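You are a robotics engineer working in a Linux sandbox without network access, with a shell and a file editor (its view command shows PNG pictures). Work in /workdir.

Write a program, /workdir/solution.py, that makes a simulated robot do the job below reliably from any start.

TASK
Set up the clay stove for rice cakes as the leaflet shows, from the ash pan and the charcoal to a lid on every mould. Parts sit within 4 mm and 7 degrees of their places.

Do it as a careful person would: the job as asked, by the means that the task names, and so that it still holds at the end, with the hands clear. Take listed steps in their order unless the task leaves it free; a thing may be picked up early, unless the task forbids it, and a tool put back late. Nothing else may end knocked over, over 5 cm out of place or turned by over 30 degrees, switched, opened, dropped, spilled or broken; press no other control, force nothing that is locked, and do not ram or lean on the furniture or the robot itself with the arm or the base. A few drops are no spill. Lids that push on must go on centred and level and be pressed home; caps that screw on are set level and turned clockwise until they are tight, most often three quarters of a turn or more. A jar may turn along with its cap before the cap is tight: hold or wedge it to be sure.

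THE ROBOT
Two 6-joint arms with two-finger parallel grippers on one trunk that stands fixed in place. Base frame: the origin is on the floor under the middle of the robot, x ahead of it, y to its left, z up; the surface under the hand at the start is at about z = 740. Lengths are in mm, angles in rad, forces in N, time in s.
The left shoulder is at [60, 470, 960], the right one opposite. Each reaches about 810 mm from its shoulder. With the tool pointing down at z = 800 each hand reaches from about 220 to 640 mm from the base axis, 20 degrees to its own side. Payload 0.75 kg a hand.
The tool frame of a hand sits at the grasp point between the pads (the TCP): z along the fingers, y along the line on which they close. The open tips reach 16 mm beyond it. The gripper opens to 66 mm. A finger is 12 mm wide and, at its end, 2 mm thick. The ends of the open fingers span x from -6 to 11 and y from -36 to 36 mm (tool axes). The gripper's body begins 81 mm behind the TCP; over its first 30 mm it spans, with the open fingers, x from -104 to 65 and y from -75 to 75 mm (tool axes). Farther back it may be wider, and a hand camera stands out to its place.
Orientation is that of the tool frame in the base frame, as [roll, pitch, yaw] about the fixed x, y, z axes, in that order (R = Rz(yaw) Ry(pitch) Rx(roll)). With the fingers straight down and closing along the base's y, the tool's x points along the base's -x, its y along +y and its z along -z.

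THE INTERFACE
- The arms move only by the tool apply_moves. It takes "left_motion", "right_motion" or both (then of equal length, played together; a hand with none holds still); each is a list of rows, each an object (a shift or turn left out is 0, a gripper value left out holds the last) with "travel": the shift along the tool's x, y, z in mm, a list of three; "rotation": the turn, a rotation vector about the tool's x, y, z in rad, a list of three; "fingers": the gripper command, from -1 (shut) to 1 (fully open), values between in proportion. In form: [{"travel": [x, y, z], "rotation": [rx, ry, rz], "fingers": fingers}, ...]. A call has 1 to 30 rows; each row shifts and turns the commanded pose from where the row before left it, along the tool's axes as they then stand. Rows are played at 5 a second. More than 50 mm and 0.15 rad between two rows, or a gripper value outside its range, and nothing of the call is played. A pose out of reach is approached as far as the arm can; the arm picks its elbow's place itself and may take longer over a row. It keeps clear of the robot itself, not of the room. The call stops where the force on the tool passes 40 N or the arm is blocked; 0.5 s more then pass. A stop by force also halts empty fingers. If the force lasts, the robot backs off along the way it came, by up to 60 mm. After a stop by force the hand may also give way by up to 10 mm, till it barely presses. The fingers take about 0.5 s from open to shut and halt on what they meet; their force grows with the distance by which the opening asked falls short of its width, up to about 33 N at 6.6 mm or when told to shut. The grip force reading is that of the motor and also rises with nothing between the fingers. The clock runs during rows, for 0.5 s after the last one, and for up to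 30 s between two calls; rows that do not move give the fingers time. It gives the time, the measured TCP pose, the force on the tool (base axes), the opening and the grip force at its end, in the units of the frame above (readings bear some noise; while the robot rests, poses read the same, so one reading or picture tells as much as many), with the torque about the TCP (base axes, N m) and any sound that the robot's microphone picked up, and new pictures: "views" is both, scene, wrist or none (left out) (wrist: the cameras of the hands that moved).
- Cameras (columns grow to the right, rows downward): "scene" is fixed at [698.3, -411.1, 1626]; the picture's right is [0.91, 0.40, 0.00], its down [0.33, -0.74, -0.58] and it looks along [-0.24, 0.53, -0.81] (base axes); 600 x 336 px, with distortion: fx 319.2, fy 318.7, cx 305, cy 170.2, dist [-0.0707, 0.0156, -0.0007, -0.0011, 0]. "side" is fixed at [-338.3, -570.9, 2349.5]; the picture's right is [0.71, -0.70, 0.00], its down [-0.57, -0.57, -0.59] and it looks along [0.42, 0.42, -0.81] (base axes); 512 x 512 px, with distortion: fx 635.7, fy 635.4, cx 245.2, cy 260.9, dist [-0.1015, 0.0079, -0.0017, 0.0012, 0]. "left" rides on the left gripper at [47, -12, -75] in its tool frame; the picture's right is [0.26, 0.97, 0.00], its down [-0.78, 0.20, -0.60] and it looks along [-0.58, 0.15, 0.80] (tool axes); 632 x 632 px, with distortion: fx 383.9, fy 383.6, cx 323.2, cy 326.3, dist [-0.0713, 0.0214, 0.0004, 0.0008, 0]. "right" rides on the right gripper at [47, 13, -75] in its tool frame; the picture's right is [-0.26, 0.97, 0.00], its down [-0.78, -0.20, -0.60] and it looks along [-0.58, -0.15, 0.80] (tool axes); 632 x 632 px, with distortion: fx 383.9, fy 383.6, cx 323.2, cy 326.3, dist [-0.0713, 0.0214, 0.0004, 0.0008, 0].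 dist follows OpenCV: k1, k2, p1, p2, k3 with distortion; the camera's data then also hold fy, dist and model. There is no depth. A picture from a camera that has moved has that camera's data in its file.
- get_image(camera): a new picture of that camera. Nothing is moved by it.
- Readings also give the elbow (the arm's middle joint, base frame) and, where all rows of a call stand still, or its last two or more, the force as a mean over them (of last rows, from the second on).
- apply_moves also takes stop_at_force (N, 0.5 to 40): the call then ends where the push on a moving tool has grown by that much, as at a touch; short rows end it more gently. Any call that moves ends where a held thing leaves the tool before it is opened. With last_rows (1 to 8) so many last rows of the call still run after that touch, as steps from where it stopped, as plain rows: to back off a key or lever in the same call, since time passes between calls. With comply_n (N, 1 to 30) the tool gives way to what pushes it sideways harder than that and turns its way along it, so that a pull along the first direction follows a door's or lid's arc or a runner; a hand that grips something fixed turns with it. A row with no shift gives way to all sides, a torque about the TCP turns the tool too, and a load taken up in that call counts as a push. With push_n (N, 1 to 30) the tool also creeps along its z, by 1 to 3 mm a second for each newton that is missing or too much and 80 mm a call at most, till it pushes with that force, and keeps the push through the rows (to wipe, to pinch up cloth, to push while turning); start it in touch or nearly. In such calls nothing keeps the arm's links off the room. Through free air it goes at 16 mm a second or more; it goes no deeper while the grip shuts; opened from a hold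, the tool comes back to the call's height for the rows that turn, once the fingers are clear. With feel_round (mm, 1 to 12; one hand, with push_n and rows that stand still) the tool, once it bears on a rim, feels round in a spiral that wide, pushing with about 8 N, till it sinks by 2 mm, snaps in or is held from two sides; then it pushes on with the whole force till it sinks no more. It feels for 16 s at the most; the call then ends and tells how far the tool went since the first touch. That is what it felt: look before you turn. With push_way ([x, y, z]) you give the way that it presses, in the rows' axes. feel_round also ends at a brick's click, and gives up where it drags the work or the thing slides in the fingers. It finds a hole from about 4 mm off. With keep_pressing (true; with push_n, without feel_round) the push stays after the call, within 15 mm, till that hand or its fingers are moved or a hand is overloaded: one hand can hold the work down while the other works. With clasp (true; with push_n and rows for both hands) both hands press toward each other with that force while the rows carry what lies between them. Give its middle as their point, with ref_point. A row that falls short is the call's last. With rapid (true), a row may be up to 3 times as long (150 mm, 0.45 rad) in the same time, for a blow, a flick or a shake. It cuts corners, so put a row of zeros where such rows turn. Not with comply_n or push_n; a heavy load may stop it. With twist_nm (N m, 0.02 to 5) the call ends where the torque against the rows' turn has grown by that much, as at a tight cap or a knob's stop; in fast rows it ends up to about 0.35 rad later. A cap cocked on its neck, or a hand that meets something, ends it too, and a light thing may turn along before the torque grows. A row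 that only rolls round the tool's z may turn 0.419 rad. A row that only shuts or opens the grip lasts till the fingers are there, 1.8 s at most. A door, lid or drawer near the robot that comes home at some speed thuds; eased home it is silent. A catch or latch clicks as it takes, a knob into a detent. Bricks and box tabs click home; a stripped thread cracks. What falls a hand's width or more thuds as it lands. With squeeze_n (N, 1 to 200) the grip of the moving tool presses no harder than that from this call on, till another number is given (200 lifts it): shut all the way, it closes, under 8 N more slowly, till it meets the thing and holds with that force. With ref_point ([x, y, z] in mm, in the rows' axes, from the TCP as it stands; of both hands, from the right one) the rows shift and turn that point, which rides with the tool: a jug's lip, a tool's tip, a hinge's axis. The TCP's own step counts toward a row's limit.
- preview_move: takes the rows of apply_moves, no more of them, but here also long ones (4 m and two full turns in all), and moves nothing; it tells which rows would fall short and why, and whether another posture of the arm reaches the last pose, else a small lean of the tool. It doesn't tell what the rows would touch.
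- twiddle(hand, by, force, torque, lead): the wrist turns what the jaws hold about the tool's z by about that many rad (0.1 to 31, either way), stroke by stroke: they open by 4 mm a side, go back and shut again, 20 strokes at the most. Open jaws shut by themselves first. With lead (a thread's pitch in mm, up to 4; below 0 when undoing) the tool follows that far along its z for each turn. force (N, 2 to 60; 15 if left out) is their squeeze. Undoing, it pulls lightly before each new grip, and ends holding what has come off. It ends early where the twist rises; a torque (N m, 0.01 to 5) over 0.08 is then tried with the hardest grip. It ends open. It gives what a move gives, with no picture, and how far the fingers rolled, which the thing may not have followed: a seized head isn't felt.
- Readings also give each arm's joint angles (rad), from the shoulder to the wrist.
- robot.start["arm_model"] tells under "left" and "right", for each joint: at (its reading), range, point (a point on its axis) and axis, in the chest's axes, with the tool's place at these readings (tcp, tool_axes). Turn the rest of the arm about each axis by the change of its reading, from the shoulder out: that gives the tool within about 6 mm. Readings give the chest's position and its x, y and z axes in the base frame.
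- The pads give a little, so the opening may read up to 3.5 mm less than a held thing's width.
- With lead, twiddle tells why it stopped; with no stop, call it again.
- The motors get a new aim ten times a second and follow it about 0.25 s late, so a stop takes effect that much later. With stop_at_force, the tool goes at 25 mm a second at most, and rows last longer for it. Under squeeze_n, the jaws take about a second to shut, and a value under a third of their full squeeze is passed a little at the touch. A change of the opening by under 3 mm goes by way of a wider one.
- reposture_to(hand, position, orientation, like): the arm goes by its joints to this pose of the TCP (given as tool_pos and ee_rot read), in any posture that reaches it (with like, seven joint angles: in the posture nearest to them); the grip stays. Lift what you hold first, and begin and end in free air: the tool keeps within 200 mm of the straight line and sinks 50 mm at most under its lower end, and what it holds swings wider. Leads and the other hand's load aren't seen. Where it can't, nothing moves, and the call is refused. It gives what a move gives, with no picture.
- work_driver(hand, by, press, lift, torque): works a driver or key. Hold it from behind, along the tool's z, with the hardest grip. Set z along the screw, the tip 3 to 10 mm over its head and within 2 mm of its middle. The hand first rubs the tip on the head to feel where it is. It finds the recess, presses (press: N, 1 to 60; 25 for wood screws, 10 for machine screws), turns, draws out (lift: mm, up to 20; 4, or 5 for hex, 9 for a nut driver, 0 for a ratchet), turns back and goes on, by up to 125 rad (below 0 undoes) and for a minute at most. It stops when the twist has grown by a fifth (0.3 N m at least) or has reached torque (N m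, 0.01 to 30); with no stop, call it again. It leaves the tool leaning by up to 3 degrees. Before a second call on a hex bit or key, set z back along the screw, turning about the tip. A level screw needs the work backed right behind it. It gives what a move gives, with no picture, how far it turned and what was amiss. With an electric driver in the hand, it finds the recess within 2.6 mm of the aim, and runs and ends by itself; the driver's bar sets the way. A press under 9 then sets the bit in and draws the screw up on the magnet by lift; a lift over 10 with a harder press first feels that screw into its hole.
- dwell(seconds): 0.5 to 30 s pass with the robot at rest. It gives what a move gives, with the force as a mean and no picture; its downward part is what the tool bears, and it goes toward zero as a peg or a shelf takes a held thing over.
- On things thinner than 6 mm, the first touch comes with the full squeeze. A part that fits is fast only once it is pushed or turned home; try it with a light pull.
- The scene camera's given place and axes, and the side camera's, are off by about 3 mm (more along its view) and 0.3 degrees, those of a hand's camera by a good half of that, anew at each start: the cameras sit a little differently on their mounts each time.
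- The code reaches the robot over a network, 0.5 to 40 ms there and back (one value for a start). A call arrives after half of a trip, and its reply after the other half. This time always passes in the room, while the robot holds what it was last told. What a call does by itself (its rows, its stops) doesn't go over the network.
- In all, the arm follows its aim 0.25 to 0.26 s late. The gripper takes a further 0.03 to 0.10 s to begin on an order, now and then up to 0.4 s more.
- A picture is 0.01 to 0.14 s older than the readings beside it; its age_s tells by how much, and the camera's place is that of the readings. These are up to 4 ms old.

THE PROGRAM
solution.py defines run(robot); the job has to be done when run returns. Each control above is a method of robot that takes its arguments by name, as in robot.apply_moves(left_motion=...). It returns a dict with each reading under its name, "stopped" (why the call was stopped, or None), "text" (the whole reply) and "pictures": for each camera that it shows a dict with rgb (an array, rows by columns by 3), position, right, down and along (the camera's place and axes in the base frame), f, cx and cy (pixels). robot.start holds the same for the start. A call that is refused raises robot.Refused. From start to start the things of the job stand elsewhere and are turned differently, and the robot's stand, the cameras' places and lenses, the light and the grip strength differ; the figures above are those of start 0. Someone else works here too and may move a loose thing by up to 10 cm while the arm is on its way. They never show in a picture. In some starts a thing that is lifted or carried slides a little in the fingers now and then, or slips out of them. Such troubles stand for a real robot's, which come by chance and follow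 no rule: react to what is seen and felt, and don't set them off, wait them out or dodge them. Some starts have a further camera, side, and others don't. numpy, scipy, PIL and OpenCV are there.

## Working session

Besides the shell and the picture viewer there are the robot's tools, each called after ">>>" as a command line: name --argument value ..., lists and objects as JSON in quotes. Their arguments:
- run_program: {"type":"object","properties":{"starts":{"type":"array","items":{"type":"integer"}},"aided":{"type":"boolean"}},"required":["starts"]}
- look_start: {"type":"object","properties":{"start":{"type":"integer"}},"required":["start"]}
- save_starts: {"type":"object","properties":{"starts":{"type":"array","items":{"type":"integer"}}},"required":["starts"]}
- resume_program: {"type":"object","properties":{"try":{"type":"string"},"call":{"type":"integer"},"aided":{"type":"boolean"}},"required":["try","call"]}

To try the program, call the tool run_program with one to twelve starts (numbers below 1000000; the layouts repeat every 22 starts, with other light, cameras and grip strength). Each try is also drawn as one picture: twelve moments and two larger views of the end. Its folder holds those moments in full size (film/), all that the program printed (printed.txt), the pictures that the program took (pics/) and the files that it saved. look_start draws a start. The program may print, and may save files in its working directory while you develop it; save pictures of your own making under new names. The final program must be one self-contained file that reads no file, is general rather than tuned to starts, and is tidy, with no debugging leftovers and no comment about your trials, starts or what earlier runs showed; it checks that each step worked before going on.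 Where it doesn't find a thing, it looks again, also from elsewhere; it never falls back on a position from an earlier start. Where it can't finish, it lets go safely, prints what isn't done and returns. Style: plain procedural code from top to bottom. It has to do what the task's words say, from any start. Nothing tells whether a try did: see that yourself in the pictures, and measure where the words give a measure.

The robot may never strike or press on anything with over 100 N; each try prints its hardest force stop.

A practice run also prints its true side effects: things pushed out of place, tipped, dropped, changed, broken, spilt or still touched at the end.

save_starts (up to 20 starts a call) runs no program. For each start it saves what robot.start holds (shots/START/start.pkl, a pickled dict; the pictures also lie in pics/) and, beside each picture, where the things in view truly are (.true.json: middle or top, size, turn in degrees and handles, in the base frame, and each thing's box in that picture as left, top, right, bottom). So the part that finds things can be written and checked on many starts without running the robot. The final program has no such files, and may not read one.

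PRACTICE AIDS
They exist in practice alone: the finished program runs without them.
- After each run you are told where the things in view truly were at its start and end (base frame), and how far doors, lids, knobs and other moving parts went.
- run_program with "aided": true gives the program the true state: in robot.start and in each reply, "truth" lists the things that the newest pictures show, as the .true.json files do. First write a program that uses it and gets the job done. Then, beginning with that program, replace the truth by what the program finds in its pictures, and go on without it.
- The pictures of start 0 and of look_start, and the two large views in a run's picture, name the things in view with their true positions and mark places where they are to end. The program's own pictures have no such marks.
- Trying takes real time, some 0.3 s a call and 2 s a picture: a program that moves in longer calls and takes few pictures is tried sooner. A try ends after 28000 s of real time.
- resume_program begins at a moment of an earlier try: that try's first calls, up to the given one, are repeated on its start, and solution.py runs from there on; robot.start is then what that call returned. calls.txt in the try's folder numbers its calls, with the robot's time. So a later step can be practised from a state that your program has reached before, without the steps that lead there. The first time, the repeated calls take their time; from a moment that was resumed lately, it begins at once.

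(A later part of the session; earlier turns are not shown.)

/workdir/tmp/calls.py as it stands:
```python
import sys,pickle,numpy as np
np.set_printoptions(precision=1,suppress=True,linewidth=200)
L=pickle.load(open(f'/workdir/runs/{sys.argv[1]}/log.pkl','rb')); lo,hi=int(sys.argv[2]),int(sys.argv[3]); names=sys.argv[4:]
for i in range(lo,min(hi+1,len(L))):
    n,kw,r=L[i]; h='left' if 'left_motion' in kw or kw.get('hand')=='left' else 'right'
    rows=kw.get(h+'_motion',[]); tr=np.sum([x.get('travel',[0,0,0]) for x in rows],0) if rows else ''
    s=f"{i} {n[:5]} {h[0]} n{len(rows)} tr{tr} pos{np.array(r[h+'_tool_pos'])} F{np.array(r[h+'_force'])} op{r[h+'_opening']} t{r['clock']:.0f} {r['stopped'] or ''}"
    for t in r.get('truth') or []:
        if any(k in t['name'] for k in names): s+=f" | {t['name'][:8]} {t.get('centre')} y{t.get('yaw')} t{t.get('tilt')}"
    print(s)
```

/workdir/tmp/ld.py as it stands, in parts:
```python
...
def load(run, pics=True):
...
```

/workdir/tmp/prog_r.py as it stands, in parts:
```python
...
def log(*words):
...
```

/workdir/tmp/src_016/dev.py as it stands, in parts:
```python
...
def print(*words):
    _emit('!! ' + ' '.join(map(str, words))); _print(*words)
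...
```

View /workdir/tmp/m.png

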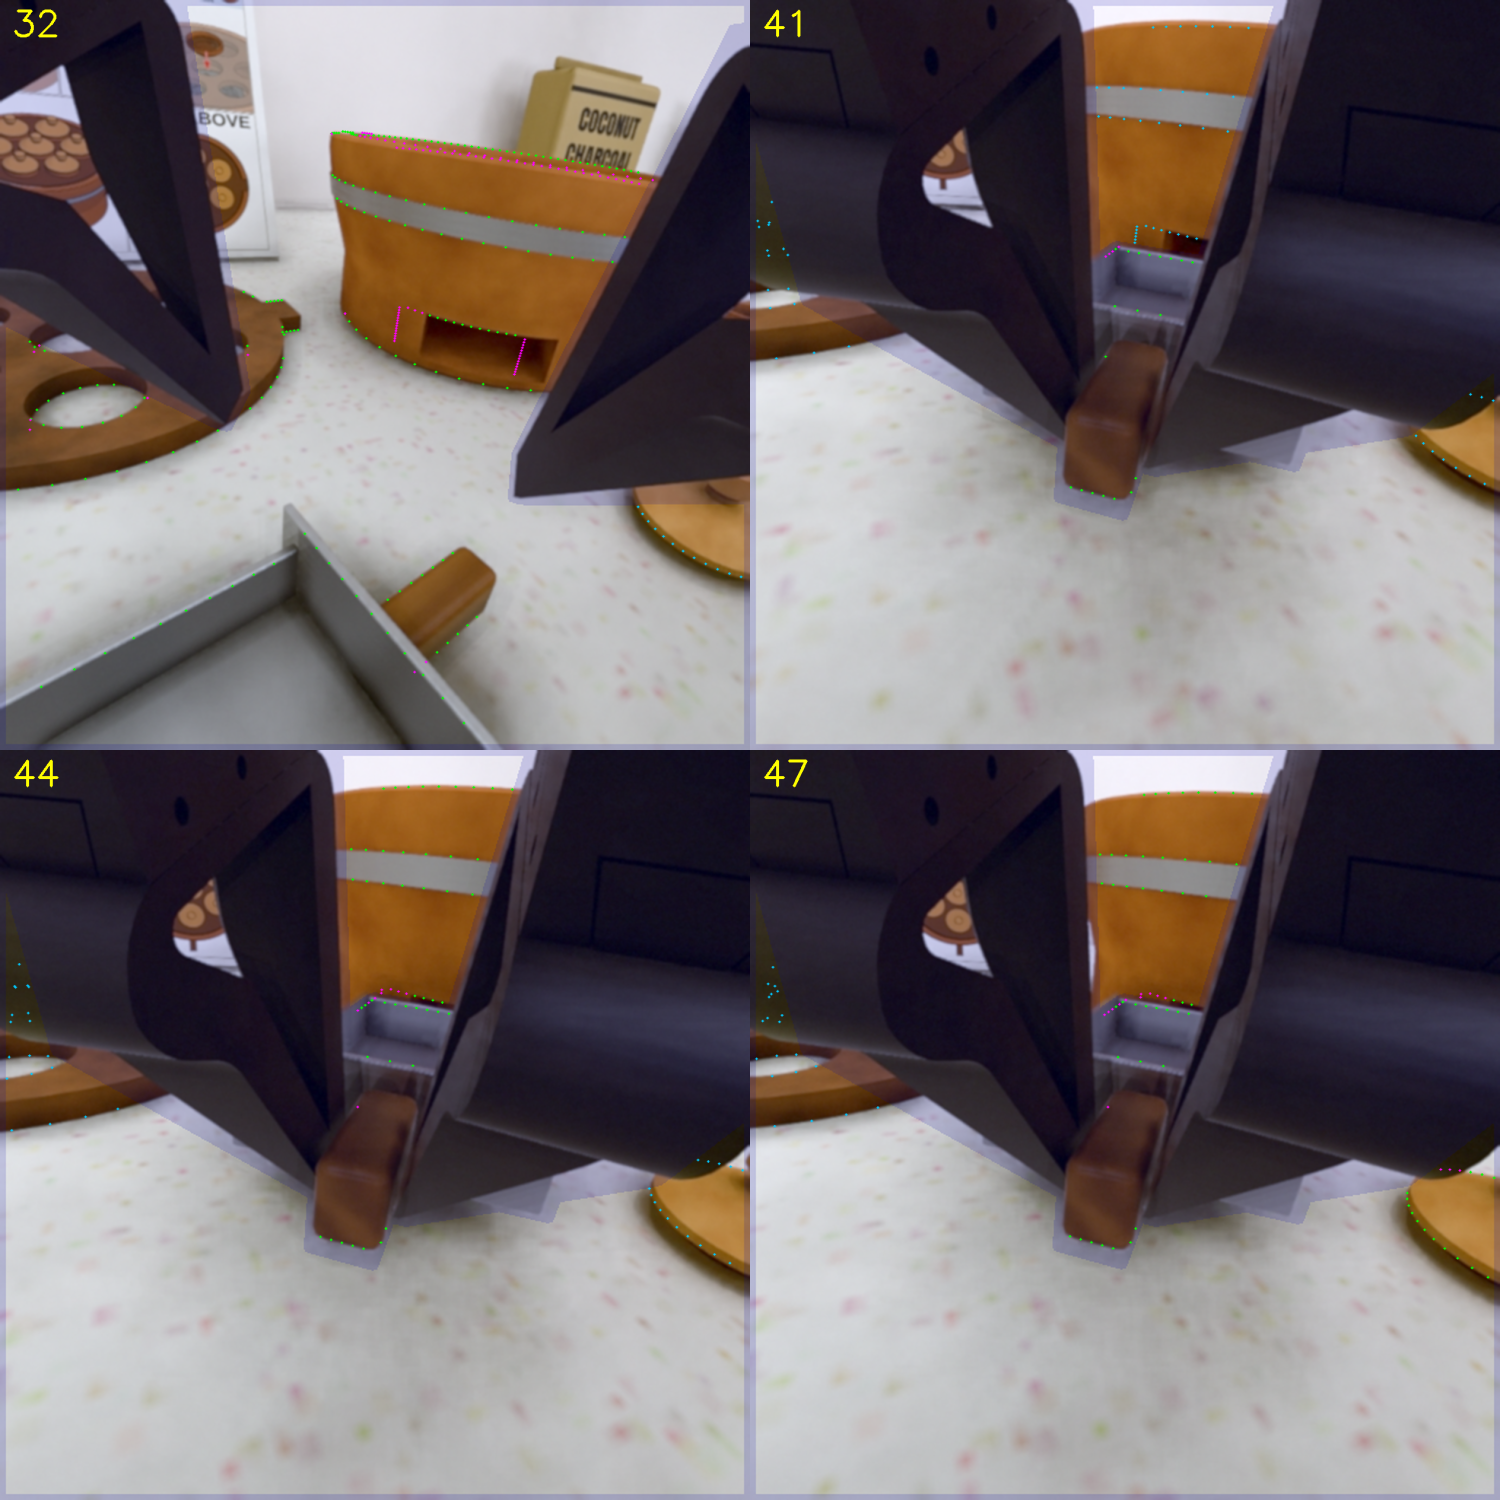

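```bash
cd /workdir/tmp && python calls.py 017_start33 13 32 stove | cut -c1-230; python rp.py 017_start33 22 31 23 | tail -3
```

```text
13 apply l n17 tr[ -29.4 -463.3   85.2] pos[292.  194.4 950.5] F[0.9 0.4 4.8] op65.9 t46  | clay sto [466.0, 166.0, 800.0] y-86.0 t0
14 apply l n11 tr[-159.9  -28.1   -9.4] pos[389.4  71.8 978.8] F[-12.7  13.6  -5.5] op65.9 t51  | clay sto [466.0, 166.0, 800.0] y-86.0 t0
15 apply l n4 tr[ 3.2  0.7 99.3] pos[389.5  72.  886.2] F[ 2.9 -3.3  4.4] op36.2 t52  | clay sto [466.0, 166.0, 800.0] y-86.0 t0
16 apply l n3 tr[ 0.1  0.2 16.2] pos[390.4  72.5 869. ] F[ 2.8 -3.9  3.9] op36.2 t53  | clay sto [466.0, 166.0, 800.0] y-86.0 t0
17 apply l n1 tr[0 0 0] pos[388.6  70.8 868.7] F[ 0.8 -4.   6.4] op13.6 t54  | clay sto [466.0, 166.0, 800.0] y-86.0 t0
18 apply l n10 tr[104.4  -5.1 -20.7] pos[328.6 151.8 869.9] F[ 10.4 -19.   -6.2] op12.6 t57  | clay sto [440.0, 202.0, 800.0] y-110.0 t0
19 apply l n1 tr[-0.  0. -0.] pos[328.6 152.  869.9] F[ 10.4 -18.6  -6.1] op12.5 t58  | clay sto [440.0, 202.0, 800.0] y-110.0 t0
20 apply l n1 tr[0 0 0] pos[330.5 157.  870.8] F[ 6.4 -9.7 -3.5] op39.6 t59  | clay sto [440.0, 202.0, 800.0] y-110.0 t0
21 apply l n4 tr[ -6.2   3.2 -56.3] pos[331.1 158.4 922.2] F[-1.2  1.3 -5.9] op39.6 t60  | clay sto [440.0, 202.0, 800.0] y-110.0 t0
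22 apply l n11 tr[ -10.1   92.1 -117. ] pos[ 411.2  199.5 1054.5] F[-10.9   8.1  -7.1] op66.0 t63  | clay sto [440.0, 202.0, 800.0] y-110.0 t0
23 apply l n9 tr[ 20.3 124.7  66.2] pos[442.4 321.8 979.3] F[ 7.5 -3.6  0.4] op66.0 t66  | clay sto [440.0, 202.0, 800.0] y-110.0 t0
24 apply l n4 tr[  2.4   0.4 107. ] pos[441.3 322.1 886.5] F[ 2.4 -1.3  3.8] op35.7 t67  | clay sto [440.0, 202.0, 800.0] y-110.0 t0
25 apply l n3 tr[ 0.4  0.1 16.8] pos[441.6 322.3 869.2] F[ 2.2 -1.4  4.9] op35.7 t69  | clay sto [440.0, 202.0, 800.0] y-110.0 t0
26 apply l n1 tr[0 0 0] pos[441.9 321.7 868.6] F[ 3.  -2.3  9.5] op12.5 t70  | clay sto [440.0, 202.0, 800.0] y-110.0 t0
27 apply l n9 tr[-91.4   1.2  -3.5] pos[523.4 307.8 868. ] F[-22.7   8.9   3.9] op12.4 t72  | clay sto [477.0, 198.0, 800.0] y-131.0 t0
28 apply l n1 tr[0. 0. 0.] pos[523.5 307.7 868. ] F[-23.1   8.9   4.1] op12.4 t73  | clay sto [477.0, 198.0, 800.0] y-131.0 t0
29 apply l n1 tr[0 0 0] pos[525.8 305.7 867.1] F[-13.2   4.7   1.5] op40.4 t74  | clay sto [477.0, 198.0, 800.0] y-131.0 t0
30 apply l n4 tr[ -2.3   0.6 -69. ] pos[526.2 305.  915.9] F[-2.4  1.7 -6.8] op40.4 t75  | clay sto [477.0, 198.0, 800.0] y-131.0 t0
31 apply l n10 tr[  26.6 -127.3 -136.6] pos[ 437.6  209.  1054.8] F[ 0.5 -0.3 -5.5] op65.9 t78  | clay sto [477.0, 198.0, 800.0] y-131.0 t0
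32 apply l n18 tr[280.7  71.2 192.2] pos[295.  406.1 820.9] F[3.5 0.2 1.9] op65.9 t83  | clay sto [477.0, 198.0, 800.0] y-131.0 t0
22 tilt 0.2 [ 413.  205. 1053.] [('plate', 0.92), ('stove', 0.81), ('mould', 1.0), ('mould', 1.0), ('lid', 0.9)]
23 tilt 0.3 [444. 325. 979.] [('plate', 0.92), ('stove', 0.67)]
31 tilt 0.3 [ 441.  215. 1054.] [('plate', 0.94), ('stove', 0.86), ('mould', 1.0), ('lid', 0.91)]
```

View /workdir/tmp/m.png

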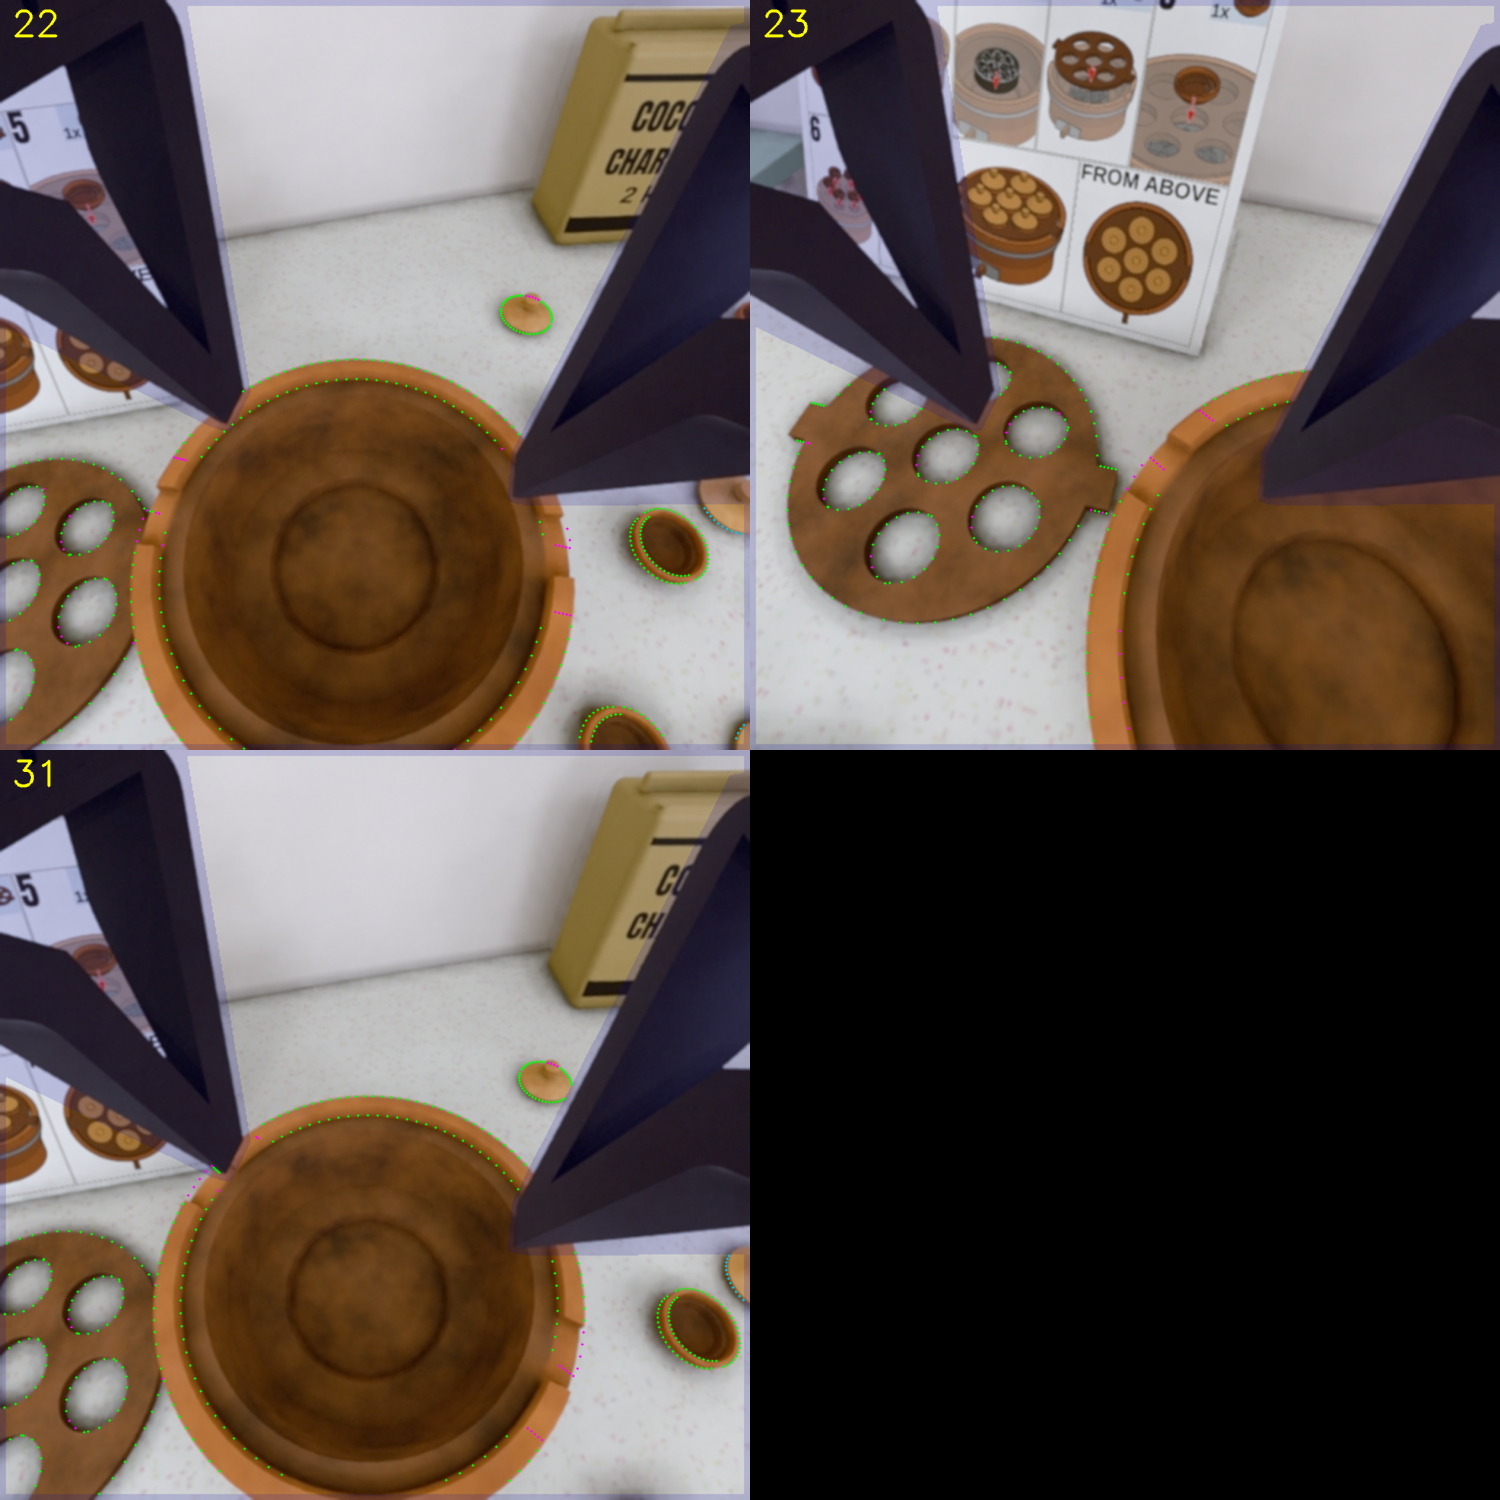

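```bash
cd /workdir/tmp && python calls.py 017_start33 107 125 stove "ash pan" | cut -c1-230; python rp.py 017_start33 108 112 113 124 125 135| tail -6
```

```text
107 apply l n17 tr[  22.  -111.2  121.5] pos[429.4 431.5 819.2] F[3.  0.7 4.3] op66.0 t219  | clay sto [499.0, 165.0, 800.0] y-172.0 t0 | ash pan [442.0, 346.0, 756.0] y-158.0 t0
108 apply l n7 tr[-10.3 -16.1 -75.9] pos[402.1 445.3 881.7] F[10.2  0.7 -4.2] op66.0 t221  | clay sto [499.0, 165.0, 800.0] y-172.0 t0 | ash pan [442.0, 346.0, 756.0] y-158.0 t0
109 apply l n5 tr[ 12.7   0.5 112.6] pos[412.6 409.4 783.6] F[-8.3  0.3  4.6] op35.9 t223  | clay sto [499.0, 165.0, 800.0] y-172.0 t0 | ash pan [442.0, 346.0, 756.0] y-158.0 t0
110 apply l n3 tr[ 2.5 -0.3 22. ] pos[416.2 402.1 762.2] F[-7.   0.8  4.7] op35.9 t224  | clay sto [499.0, 165.0, 800.0] y-172.0 t0 | ash pan [442.0, 346.0, 756.0] y-158.0 t0
111 apply l n1 tr[0 0 0] pos[417.5 401.8 762.4] F[-5.2  0.7  3.9] op13.0 t225  | clay sto [499.0, 165.0, 800.0] y-172.0 t0 | ash pan [442.0, 346.0, 756.0] y-158.0 t0
112 apply l n5 tr[-23.2   1.1 -41.1] pos[417.7 401.7 798.7] F[ 7.8  1.5 -8. ] op13.0 t226  | clay sto [499.0, 165.0, 800.0] y-172.0 t0 | ash pan [442.0, 346.0, 785.0] y-158.0 t8
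113 apply l n15 tr[-3.2 26.3 -3.7] pos[432.6 426.1 818.4] F[2.2 0.7 5.2] op13.1 t230  | clay sto [499.0, 165.0, 800.0] y-172.0 t0 | ash pan [449.0, 375.0, 786.0] y-162.0 t25
114 apply l n5 tr[-7.4  3.7 31.2] pos[432.8 416.5 785.6] F[-10.3   1.9   2.9] op13.6 t232  | clay sto [499.0, 165.0, 800.0] y-172.0 t0 | ash pan [449.0, 366.0, 770.0] y-162.0 t10
115 apply l n4 tr[ 2.1 -3.2 22.9] pos[432.9 416.7 766.1] F[ 2.9 -0.3  6.4] op13.5 t233  | clay sto [499.0, 165.0, 800.0] y-172.0 t0 | ash pan [449.0, 366.0, 759.0] y-162.0 t5
116 apply l n1 tr[ -7.8   6.1 -25.4] pos[435.1 411.6 775. ] F[10.8 -0.4 -5.8] op13.5 t234  | clay sto [499.0, 165.0, 800.0] y-172.0 t0 | ash pan [452.0, 362.0, 768.0] y-161.0 t1
117 apply l n2 tr[-2.7 -1.4 13.4] pos[434.6 408.1 772.5] F[-8.9  1.5  1.6] op13.5 t235  | clay sto [499.0, 165.0, 800.0] y-172.0 t0 | ash pan [452.0, 358.0, 766.0] y-161.0 t1
118 apply l n2 tr[ -5.5   6.6 -17.7] pos[437.5 406.2 775.9] F[-1.   0.5 -7.7] op13.5 t236  | clay sto [499.0, 165.0, 800.0] y-172.0 t0 | ash pan [457.0, 357.0, 769.0] y-159.0 t0
119 apply l n5 tr[-12.1 -17.    7.2] pos[432.1 389.9 772.1] F[12.9 -1.4 -5.7] op13.5 t238  | clay sto [499.0, 165.0, 800.0] y-172.0 t0 | ash pan [453.0, 341.0, 766.0] y-158.0 t1
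120 apply l n5 tr[-15.   29.8  11.4] pos[463.  379.8 770.6] F[-9.8  3.5  0.3] op13.6 t239  | clay sto [499.0, 165.0, 800.0] y-172.0 t0 | ash pan [472.0, 328.0, 764.0] y-171.0 t1
121 apply l n9 tr[-92.8   6.9   4.5] pos[485.1 308.6 768.4] F[-17.4  22.1   7.5] op13.6 t242  | clay sto [504.0, 147.0, 800.0] y-173.0 t0 | ash pan [492.0, 257.0, 764.0] y-173.0 t3
122 apply l n1 tr[0 0 0] pos[484.8 308.6 768.4] F[-16.3  21.9   8.3] op24.4 t243  | clay sto [504.0, 147.0, 800.0] y-173.0 t0 | ash pan [492.0, 256.0, 764.0] y-173.0 t0
123 apply l n4 tr[ -3.9   2.3 -63.8] pos[475.8 294.8 807.6] F[-1.9  5.4 -8.6] op24.4 t244  | clay sto [504.0, 146.0, 800.0] y-172.0 t0 | ash pan [489.0, 252.0, 764.0] y-171.0 t0
124 apply l n4 tr[ 21.3  11.4 -50.8] pos[485.8 309.9 862.8] F[-2.9  0.5 -6.7] op66.0 t245  | clay sto [504.0, 146.0, 800.0] y-173.0 t0 | ash pan [489.0, 252.0, 764.0] y-171.0 t0
125 apply l n11 tr[ 44.1 -15.5 -28.7] pos[469.8 356.9 889.5] F[11.5 -0.5 -1.7] op66.0 t248  | clay sto [504.0, 146.0, 800.0] y-173.0 t0 | ash pan [489.0, 252.0, 764.0] y-171.0 t0
112 tilt 27.9 [423. 407. 798.] [('pan', 0.75)]
113 tilt 17.1 [437. 432. 818.] [('stove', 0.8), ('pan', 0.64)]
124 tilt 1.2 [491. 318. 863.] [('pan', 0.71)]
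125 tilt 27.7 [475. 363. 890.] [('stove', 0.83)]
the pan is not where it was seen
135 tilt 27.8 [478. 362. 881.] [('stove', 0.83)]
```

View /workdir/tmp/m.png

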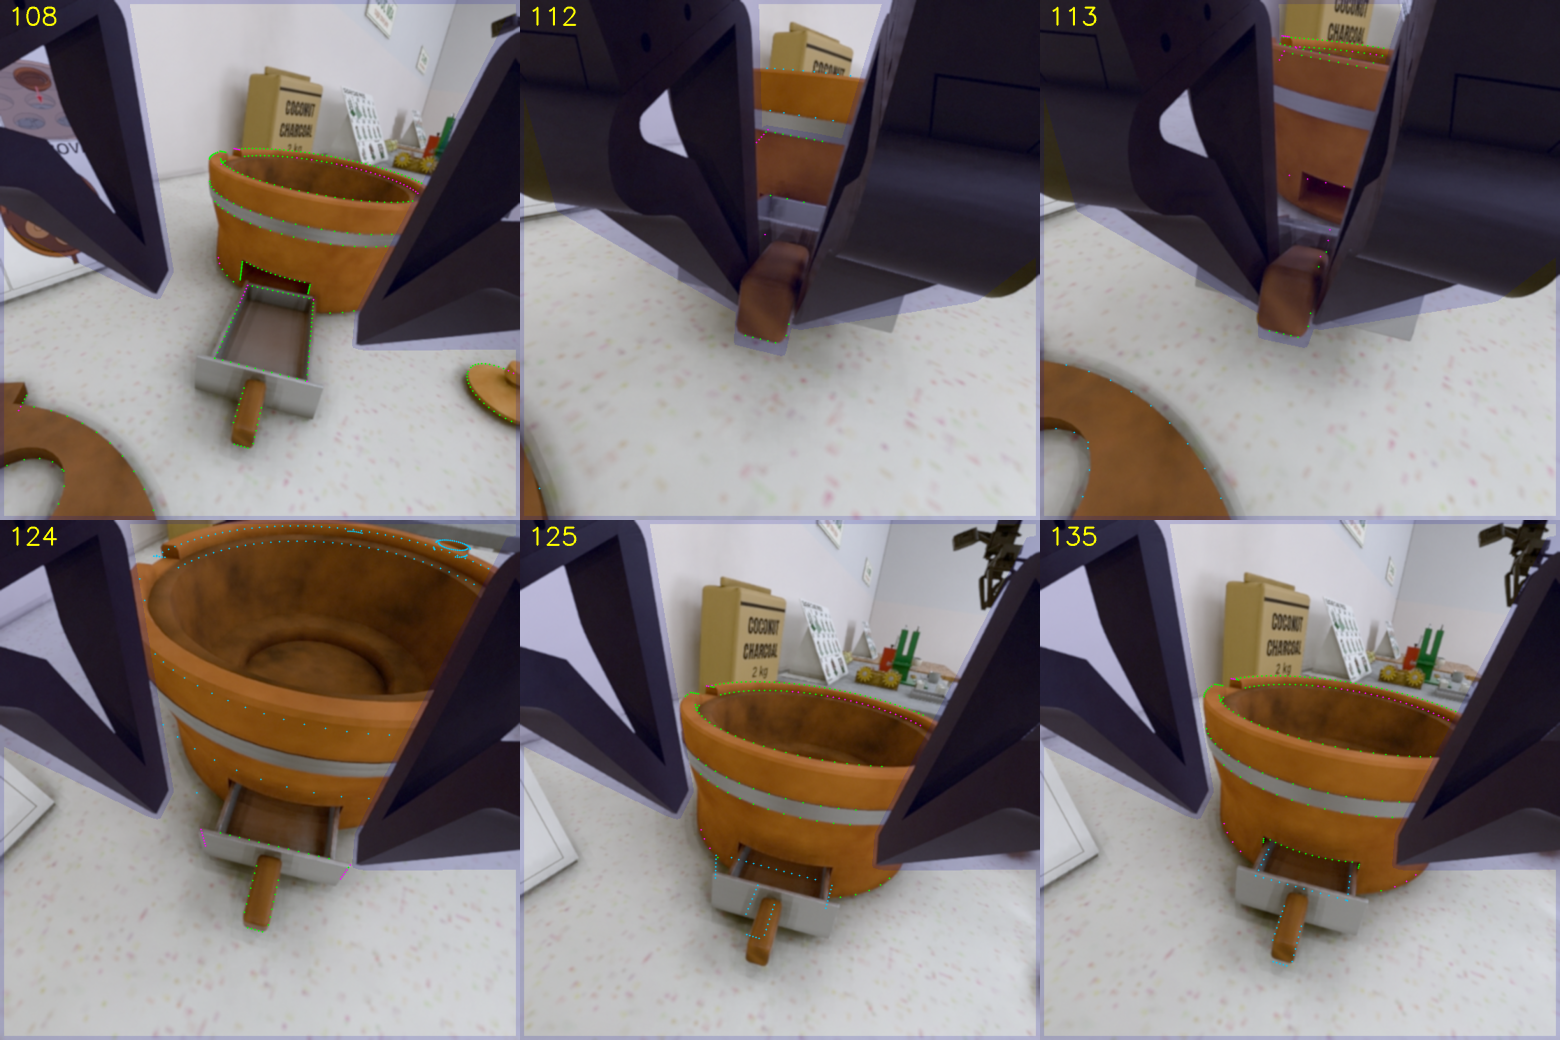

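```bash
cd /workdir && for d in runs/01[4-7]_start*; do echo "$d: $(grep -E ' (in|home) \[' $d/dev.txt | sed -E 's/^[0-9]+ +//; s/\[ *[-0-9. ]+\] (\[[^]]*\]) \[.*/\1/; s/(home \[[^]]*\]).*/\1/' | tr '\n' ';')"; done | cut -c1-330; grep -h "hold.* op 1[23]\.[0-9]" runs/01[4-7]_start*/dev.txt | grep -oE "\[ *-?[0-9.]+ +-?[0-9.]+ +-?[0-9.]+ +-?[0-9.]+ +-?[0-9.]+ +-?[0-9.]+ *\]" | tr -d '[]' | awk '{print int($4)}' | sort -n | uniq -c | tr '\n' ' '
```

```text
runs/014_start0: drag -38.0 turned -26.5 shift [-13. -40.] from home [ -6. -16.];home [-3.7 -1.3  0.7];
runs/015_start3: drag 34.0 turned 27.9 shift [-13.  47.] from home [-35. -30.];drag 26.0 turned 17.5 shift [-5. 32.] from home [-21.  -2.];drag 38.0 turned 32.2 shift [-8. 51.] from home [ 26. -20.];home [3.8 0.2 0.9];home [ 5.5  2.  -0.8];home [ 6.5  2.1 -1. ];home [ 2.9 -0.7 -0.9];
runs/015_start4: drag -33.0 turned -26.2 shift [-10. -52.] from home [-41.  32.];drag -23.0 turned -16.0 shift [ 12. -27.] from home [-15.  18.];drag -18.0 turned -10.2 shift [  8. -16.] from home [-2.  5.];home [ 3.4 -2.9  2.4];home [ 2.9 -6.1  4.7];home [ 2.3 -3.9 -1.4];
runs/015_start5: drag -30.0 turned -24.2 shift [ -8. -45.] from home [-36.  29.];drag -28.0 turned -24.7 shift [ -2. -37.] from home [ 1. 35.];home [ 0.9 -0.6  0.5];
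runs/016_start23: drag 30.0 turned 28.9 shift [ 32. -12.] planned [ 35. -18.] from home [ 32. -13.];drag 33.0 turned 20.9 shift [-41.  18.] planned [-42.   9.] from home [-9.  4.];drag 30.0 turned 26.3 shift [-32.  31.] planned [-31.  24.] from home [-41.  35.];drag 33.0 turned 27.2 shift [47. -8.] planned [42. -8.] from home [ 
runs/016_start24: drag -30.0 turned -24.6 shift [-36.  31.] planned [-26.  30.] from home [-36.  30.];drag -38.0 turned -34.1 shift [ 52. -10.] planned [ 47. -15.] from home [16. 20.];drag 0.0 turned 1.6 shift [-37.  10.] planned [-47.   7.] from home [-21.  30.];in [113.7  -5.8  -0. ];in [103.9   0.1   2.9];in [89.7 -0.7  2.4];
runs/016_start26: drag 23.0 turned 20.4 shift [-30.   8.] planned [-29.   8.] from home [-30.   8.];drag 38.0 turned 30.3 shift [ 45. -30.] planned [ 46. -15.] from home [ 15. -22.];
runs/016_start27: drag -33.0 turned -28.5 shift [ 1. 44.] planned [ 1. 43.] from home [ 1. 43.];in [103.4   0.4   2.4];in [88.5  0.   1.8];home [-1.8 -1.8  1.1];
runs/016_start30: drag -36.0 turned -29.9 shift [ 2. 47.] planned [ 4. 46.] from home [ 1. 46.];drag -28.0 turned -20.0 shift [ 18. -29.] planned [  9. -35.] from home [19. 18.];drag 0.0 turned 0.8 shift [-15.  14.] planned [-22.  23.] from home [ 4. 32.];in [105.4   1.6  -1. ];in [88.1  0.1  1.1];home [-1.3  0.2 -2.5];
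runs/016_start34: drag -30.0 turned -26.6 shift [-5. 43.] planned [-2. 39.] from home [-2. 43.];drag -36.0 turned -27.4 shift [ 27. -34.] planned [ 15. -44.] from home [25.  9.];drag 8.0 turned 5.6 shift [-10.   6.] planned [-10.   3.] from home [15. 16.];drag 0.0 turned 1.2 shift [-8. 11.] planned [-14.  26.] from home [ 7. 27.
runs/016_start40: in [104.5   0.    0.5];in [86.9  2.2  2.9];home [ 1.3 -1.5  1.3];
runs/016_start42: drag -36.0 turned -29.7 shift [-30.  41.] planned [-24.  39.] from home [-32.  41.];drag -23.0 turned -20.1 shift [32.  1.] planned [30. -4.] from home [-0. 42.];in [114.2  -8.7   2.7];in [115.1  -9.1   4.8];
runs/017_start23: drag 30.0 turned 23.8 shift [38. -2.] planned [37. -9.] from home [38. -3.];drag 36.0 turned 29.6 shift [-43.  -4.] planned [-44. -11.] from home [-8. -8.];drag 28.0 turned 23.1 shift [ 38. -14.] planned [ 34. -13.] from home [ 31. -22.];drag 0.0 turned -0.3 shift [-31.  51.] planned [-32.  62.] from home [-1. 
runs/017_start26: drag -30.0 turned -24.0 shift [-37.  29.] planned [-28.  26.] from home [-37.  29.];drag -30.0 turned -22.9 shift [ 33. -24.] planned [ 16. -36.] from home [-4.  5.];drag -38.0 turned -31.6 shift [ 55. -13.] planned [ 46. -15.] from home [51. -8.];in [104.7  -0.3   4.3];in [87.6 -0.5  2.9];home [-1.8  0.5  1.6]
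runs/017_start29: drag -28.0 turned -24.9 shift [-12.  33.] planned [-10.  35.] from home [-13.  33.];drag -23.0 turned -15.3 shift [ 26. -13.] planned [ 12. -27.] from home [14. 20.];drag -28.0 turned -24.8 shift [-35.  15.] planned [-33.  14.] from home [-22.  35.];drag 0.0 turned 3.1 shift [ 20. -23.] planned [ 24. -38.] from
runs/017_start31: drag 38.0 turned 30.6 shift [-52.   5.] planned [-48.   7.] from home [-52.   6.];drag 28.0 turned 21.0 shift [32. -8.] planned [36.  2.] from home [-20.  -3.];drag 0.0 turned -3.4 shift [7. 7.] planned [22. 26.] from home [-12.   4.];drag 0.0 turned -1.5 shift [3. 2.] planned [15. 19.] from home [-9.  6.];drag
runs/017_start32: drag -33.0 turned -29.9 shift [41. 14.] planned [42. 10.] from home [41. 14.];drag -33.0 turned -28.3 shift [-47.   0.] planned [-43.   1.] from home [-6. 14.];in [103.6   0.6   3.8];in [86.2  1.   2.4];home [-0.8  0.2 -0. ];
runs/017_start33: drag -31.0 turned -33.5 shift [-26.  34.] planned [-23.  33.] from home [-26.  35.];drag -25.0 turned -25.4 shift [38. -4.] planned [32. -7.] from home [12. 31.];in [106.4  -1.6   2.4];in [97.1 -8.3  0.2];home [  7.   -9.1 -10.7];drag -23.0 turned -16.9 shift [-31.  14.] planned [-26.  15.] from home [37.  1.];
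runs/017_start42: drag -28.0 turned -24.2 shift [-6. 37.] planned [-3. 36.] from home [-8. 38.];drag -25.0 turned -22.6 shift [36.  1.] planned [33. -2.] from home [28. 39.];drag 28.0 turned 22.7 shift [-43.   6.] planned [-36.  -1.] from home [-15.  45.];drag 38.0 turned 31.1 shift [ 34. -38.] planned [ 34. -35.] from home [20.
runs/017_start43: drag -38.0 turned -30.8 shift [-40.  41.] planned [-32.  37.] from home [-39.  41.];drag -28.0 turned -20.6 shift [ 17. -33.] planned [ 10. -35.] from home [-22.   8.];drag -28.0 turned -23.8 shift [ 36. -14.] planned [ 30. -21.] from home [14. -6.];in [103.1   1.8   2.5];in [87.1 -0.5  2.5];home [-0.7  0.1  1.
      1 -17       1 -16       2 -15       1 -11       9 -5      14 -4       8 -3       9 -1     101 0       4 1       1 2       8 3       3 5       1 9       2 26       2 27 
```

```bash
cd /workdir && grep -v "hold [LR]" runs/017_start23/dev.txt | cut -c1-170 | sed -n '1,75p'; python tmp/chk.py 017 | cut -c1-260
```

```text
11 door 3.141592653589793 0.04
11 turn wanted [81. 80.] now inf door 2
20 drag 30.0 turned 23.8 shift [38. -2.] planned [37. -9.] from home [38. -3.] goal [-0. 37.]
20 turn wanted [78. 65.] now inf door 26
28 !! the fingers missed the stove's rim
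32 turn wanted [78. 65.] now inf door 26
41 drag 36.0 turned 29.6 shift [-43.  -4.] planned [-44. -11.] from home [-8. -8.] goal [-0. 37.]
41 turn wanted [72. 25.] now inf door 56
51 drag 28.0 turned 23.1 shift [ 38. -14.] planned [ 34. -13.] from home [ 31. -22.] goal [-0. 37.]
51 turn wanted [52.  0.] now 67.0 door 79
62 drag 0.0 turned -0.3 shift [-31.  51.] planned [-32.  62.] from home [-1. 29.] goal [-0. 37.]
62 turn wanted [63.  0.] now 78.0 door 78
63 take L t0 [] plate [495 363 740] S0.97 clock 148
74 rehearse L t20 [st81]
76 take L t22 [] pan [274 223 740] S1.00 clock 174
85   nose [126.    3.2  -2.2]
86   nose [121.8   2.3  -3.2]
87   nose [118.5   3.6  -5.1]
88   nose [124.5   3.1  -2. ]
89   nose [122.3   1.   -1.7]
90   nose [119.3   1.   -2.1]
91   nose [126.5   2.6  -3.6]
92   nose [123.5   1.8  -2.4]
93   nose [119.    2.9  -4.2]
94   in [0 0 0 0] [104.6   0.7   4.2] [11.1, -1.9, -6.3]
95   in [0 0 0 0] [87.1  0.2  3.3] [-10.1, 3.6, 1.9]
96   home [-1.  -0.8  1.8] [-13.1, 9.3, 4.4]
99   sits pan [-1.6 -0.7  0.5] astray 8.5 lean 0.3 turn 1.0 L t25 [st82 pa88] S0.89
100 take L t1 [] basket [272 505 740] S0.66 clock 215
113   down [0.9 0.2 0.5] tips 240.8
116   sits basket [ 0.4 -1.8 -0.2] astray 1.8 lean 0.3 turn 0.0 L t1 [st72 ba93] S0.94
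117 take L t0 [st93 pa100 ba55] plate [485 460 740] S0.97 clock 243
127   down [-1.2 -0.5  0.3] tips 500.0
131   down [-0.2 -0.9  0.9] tips 500.0
134   sits plate [-0.2  0.5 -0.3] astray 0.5 lean 0.1 turn -0.1 L t0 [st92 pl97] S0.98
136 take R t27 [] mould [ 244 -156  740] S0.99 clock 276
147   down [-0.  -0.   0.9] tips -0.3
150   sits mould [0.5 1.  0.4] astray 0.7 lean 0.5 turn 0.0 R t27 [st100 pl97 mo97] S0.97
153 take L t31 [] mould [ 341 -165  740] S1.00 clock 309
167   down [0.7 0.4 1.5] tips -0.3
170   sits mould [0.6 1.  0.5] astray 0.8 lean 0.6 turn 0.0 L t32 [st100 pl100 mo100] S1.00
172 take R t0 [st90] mould [ 350 -254  740] S1.00 clock 341
187 take L t8 [] mould [234  80 740] S1.00 clock 375
196   down [ 0.2 -0.3  0.7] tips 1.1
199   sits mould [0.2 0.3 0.5] astray 0.3 lean 0.4 turn 0.0 L t7 [st84 pl97 mo84 mo98 mo93] S0.94
201 take R t32 [st89 pl73 mo95 mo95] mould [ 453 -289  740] S0.99 clock 402
216   down [1.3 0.1 2.1] tips 0.5
220   down [0.8 0.  2.9] tips 0.5
223   sits mould [0.2 0.6 0.6] astray 0.5 lean 0.5 turn 0.0 R t32 [st97 mo96 mo87 mo92 mo95] S0.96
224 take R t16 [st92 pl84 mo66 mo87] mould [ 272 -364  740] S1.00 clock 433
239   down [ 0.9 -0.6  2. ] tips 1.4
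243   down [ 0.5 -0.2  0.7] tips 1.4
246   sits mould [0.3 0.  0.7] astray 0.4 lean 0.8 turn 0.0 R t15 [st93 pl100 mo95 mo76 mo91 mo92 mo98] S0.98
247 take R t15 [] mould [ 627 -275  740] S1.00 clock 462
265   down [-0.7  0.1  0.5] tips 1.6
268   sits mould [-1.3  0.4  0.5] astray 1.2 lean 0.8 turn 0.0 R t16 [st90 pl100 mo85 mo91 mo69 mo84 mo92 mo98] S0.99
269 take R t40 [] mould [ 716 -225  740] S0.97 clock 492
279 take R t27 [] mould [ 360 -381  740] S0.99 clock 511
293   down [-0.8  0.6  3.3] tips -2.2
297   down [-0.7 -0.2  3.3] tips -2.2
300   sits mould [-0.8  0.1  0.8] astray 0.6 lean 0.4 turn 0.0 R t26 [st87 mo86 mo88 mo66 mo68 mo90 mo100 mo94] S0.94
301   sits mould [0.5 1.5 1. ] astray 1.6 lean 0.4 turn 0.0 R t30 [st94 mo92 mo74 mo79 mo89 mo93 mo97 mo98] S0.93
301   sits mould [0.3 1.1 0.8] astray 1.1 lean 0.2 turn 0.0 R t30 [st94 mo92 mo74 mo79 mo89 mo93 mo97 mo98] S0.75
301   sits mould [0.  0.1 0.7] astray 0.4 lean 0.1 turn 0.0 R t30 [st94 mo92 mo74 mo79 mo89 mo93 mo97 mo98] S0.79
301   sits mould [0.1 0.3 1. ] astray 0.5 lean 0.4 turn 0.0 R t30 [st94 mo92 mo74 mo79 mo89 mo93 mo97 mo98] S0.89
301   sits mould [0.1 0.  1. ] astray 0.3 lean 0.7 turn 0.0 R t30 [st94 mo92 mo74 mo79 mo89 mo93 mo97 mo98] S0.94
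301   sits mould [-1.4  0.4  1.1] astray 1.3 lean 1.1 turn 0.0 R t30 [st94 mo92 mo74 mo79 mo89 mo93 mo97 mo98] S0.97
301   sits mould [-0.4  0.5  0.9] astray 0.4 lean 0.4 turn 0.0 R t30 [st94 mo92 mo74 mo79 mo89 mo93 mo97 mo98] S0.98
303 take L t8 [st84 mo100 mo95 mo87 mo96] lid [272  -3 740] S1.00 clock 550
313   down [-0.8 -2.1  3.6] tips 24.6
316   down [0.9 0.3 0.3] tips 24.6
319   sits lid [-0.  -0.6  0.1] astray 1.6 lean 0.4 turn 0.0 L t6 [st96 mo93 mo86 mo100 mo80 mo95 mo82 li100] S1.00
321 take R t0 [st100] lid [ 260 -246  740] S1.00 clock 580
333 take L t22 [] lid [253 -60 740] S1.00 clock 605
347   down [ 0.1  0.6 -0.3] tips 24.6
017_start23 L1 888 s pan 0.6/0 basket 2.0/0 plate 2.8/0 mould 3.7/0 lid 3.1/0 dyaw 0 | in 2 | takes 25 | ["28 !! the fingers missed the stove's rim", '370 !! the lid slipped out of the fingers'] 2
017_start26 L4 831 s pan 1.0/0 basket 0.0/0 plate 1.0/0 mould 2.1/0 lid 2.6/0 dyaw 1 | in 2 | takes 27 | [] 0
017_start29 L7 771 s pan 0.4/0 basket 0.0/0 plate 1.4/0 mould 2.0/0 lid 1.5/0 dyaw 1 | in 2 | takes 26 | ['54 !! the fingers missed the pan', '60 !! the pan is not where it was seen', '108 !! the left arm was stopped: stopped in row 8 (left hand): the hel', '1
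017_start31 L9 672 s pan 2.0/0 basket 1.0/0 plate 1.0/0 mould 1.4/0 lid 0.9/0 dyaw 0 | in 2 | takes 21 | [] 0
017_start32 L10 720 s pan 1.8/0 basket 1.4/0 plate 1.0/0 mould 1.4/0 lid 1.4/0 dyaw 0 | in 2 | takes 27 | ['55 !! the left arm was stopped: stopped in row 3 (left hand): the forc', '61 !! the pan is not where it was seen'] 2
017_start33 L11 336 s pan 32.8/0 basket 527.5/0 plate 429.8/0 mould 485.8/0 lid 365.0/0 dyaw -52 | in 4 | takes 12 | ['71 !! the left arm was stopped: stopped in row 5 (left hand): the held', '125 !! the pan is not where it was seen', '135 !! the pan is not wh
017_start42 L20 1213 s pan 1.3/0 basket 1.0/0 plate 2.0/0 mould 162.9/0 lid 469.8/0 dyaw 0 | in 3 | takes 24 | ["36 !! the fingers missed the stove's rim", '294 !! the left arm was stopped: out of reach', '560 !! the fingers landed on the mould', '570 !! the f
017_start43 L21 788 s pan 1.3/0 basket 1.0/0 plate 0.0/0 mould 1.5/0 lid 1.4/0 dyaw 0 | in 2 | takes 24 | ['430 !! the fingers landed on the lid'] 1
```

```bash
cd /workdir && cat tmp/chk.py; python - <<'EOF'
import pickle,numpy as np
L=pickle.load(open('/workdir/runs/017_start23/log.pkl','rb'))
last=None
for i,(n,kw,r) in enumerate(L):
    if i<100: continue
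    T=r.get('truth') or []
    s=[(t['name'][:11],tuple(t['centre']),t['yaw']) for t in T if t['name'] in('clay stove','mould plate')]
    if s!=last and (i>=125): print(i,s)
    last=s
for t in L[-1][2]['truth']: print(t['name'],t['centre'],t['yaw'],t['tilt'])
EOF
```

```text
# end state against the truth, and the troubles, for the runs with a given number
import sys,glob,pickle,re,numpy as np
for d in sorted(sum((glob.glob(f'/workdir/runs/{a}*') for a in sys.argv[1:]),[]),key=lambda d:(d.split('_')[0],int(d.split('start')[-1]))):
    try: L=pickle.load(open(d+'/log.pkl','rb'))
    except Exception: print(d,'no log'); continue
    T=[e[2]['truth'] for e in L if e[2].get('truth')]
    txt=open(d+'/dev.txt').read().split('\n'); tr=[l[:70] for l in txt if '!!' in l and 'set up' not in l]
    out=''
    if T:
        T=T[-1]; st=[t for t in T if t['name']=='clay stove']; pl=[t for t in T if t['name']=='mould plate']
        if st and pl:
            st,pl=st[0],pl[0]; c=np.array(st['centre'][:2]); a=np.radians(st['yaw']); R=np.array([[np.cos(a),np.sin(a)],[-np.sin(a),np.cos(a)]])
            H=np.array([[0,0]]+[67.8*np.array([np.cos(x),np.sin(x)]) for x in np.radians(30+60*np.arange(6))]); E={}
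            for t in T:
                p=R@(t['centre'][:2]-c); n=t['name'].split()[-1]
                e={'pan':np.hypot(p[0],p[1]+74.3),'basket':np.hypot(*p),'plate':np.hypot(*p)}.get(n,np.linalg.norm(H-p,axis=1).min())
                if n!='stove': E.setdefault(n,[]).append((round(float(e),1),t['tilt']))
            out=' '.join(f'{n} {max(v)[0]}/{max(x[1] for x in v)}' for n,v in E.items())+' dyaw %d'%((pl['yaw']-st['yaw']+90)%180-90)
    ins=[l for l in txt if '  in [' in l]
    print(d.split('/')[-1],'L%d'%(int(d.split('start')[-1])%22),int(L[-1][2]['clock']),'s',out,'| in',len(ins),'| takes',sum(' take ' in l for l in txt),'|',tr[:4],len(tr))
125 [('clay stove', (467.0, 51.0, 800.0), 168.0), ('mould plate', (467.0, 52.0, 875.0), -12.0)]
126 [('clay stove', (467.0, 51.0, 800.0), 168.0), ('mould plate', (467.0, 51.0, 863.0), -12.0)]
127 [('clay stove', (467.0, 51.0, 800.0), 168.0), ('mould plate', (466.0, 51.0, 858.0), -12.0)]
129 [('clay stove', (467.0, 51.0, 800.0), 168.0), ('mould plate', (467.0, 51.0, 865.0), -12.0)]
130 [('clay stove', (467.0, 51.0, 800.0), 168.0), ('mould plate', (467.0, 52.0, 862.0), -12.0)]
131 [('clay stove', (467.0, 51.0, 800.0), 168.0), ('mould plate', (467.0, 51.0, 859.0), -12.0)]
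132 [('clay stove', (467.0, 51.0, 800.0), 168.0), ('mould plate', (467.0, 51.0, 857.0), -12.0)]
298 [('clay stove', (467.0, 51.0, 800.0), 168.0), ('mould plate', (468.0, 51.0, 857.0), -12.0)]
375 [('clay stove', (467.0, 51.0, 800.0), 168.0), ('mould plate', (465.0, 53.0, 857.0), -13.0)]
491 [('clay stove', (467.0, 51.0, 800.0), 168.0), ('mould plate', (465.0, 53.0, 857.0), -12.0)]
clay stove [467.0, 51.0, 800.0] 168.0 0
ash pan [483.0, 124.0, 764.0] 170.0 0
charcoal basket [467.0, 53.0, 812.0] 90.0 0
mould plate [465.0, 53.0, 857.0] -12.0 0
clay mould [466.0, 54.0, 861.0] -74.0 0
mould lid [530.0, 74.0, 884.0] -81.0 0
clay mould [401.0, 31.0, 861.0] -45.0 0
mould lid [480.0, 119.0, 884.0] 96.0 0
clay mould [531.0, 73.0, 861.0] 149.0 0
mould lid [452.0, -14.0, 884.0] 149.0 0
clay mould [414.0, 99.0, 861.0] 131.0 0
mould lid [517.0, 6.0, 884.0] 98.0 0
clay mould [516.0, 6.0, 861.0] 69.0 0
mould lid [415.0, 99.0, 884.0] -92.0 0
clay mould [452.0, -14.0, 861.0] -11.0 0
mould lid [403.0, 31.0, 884.0] 1.0 0
```

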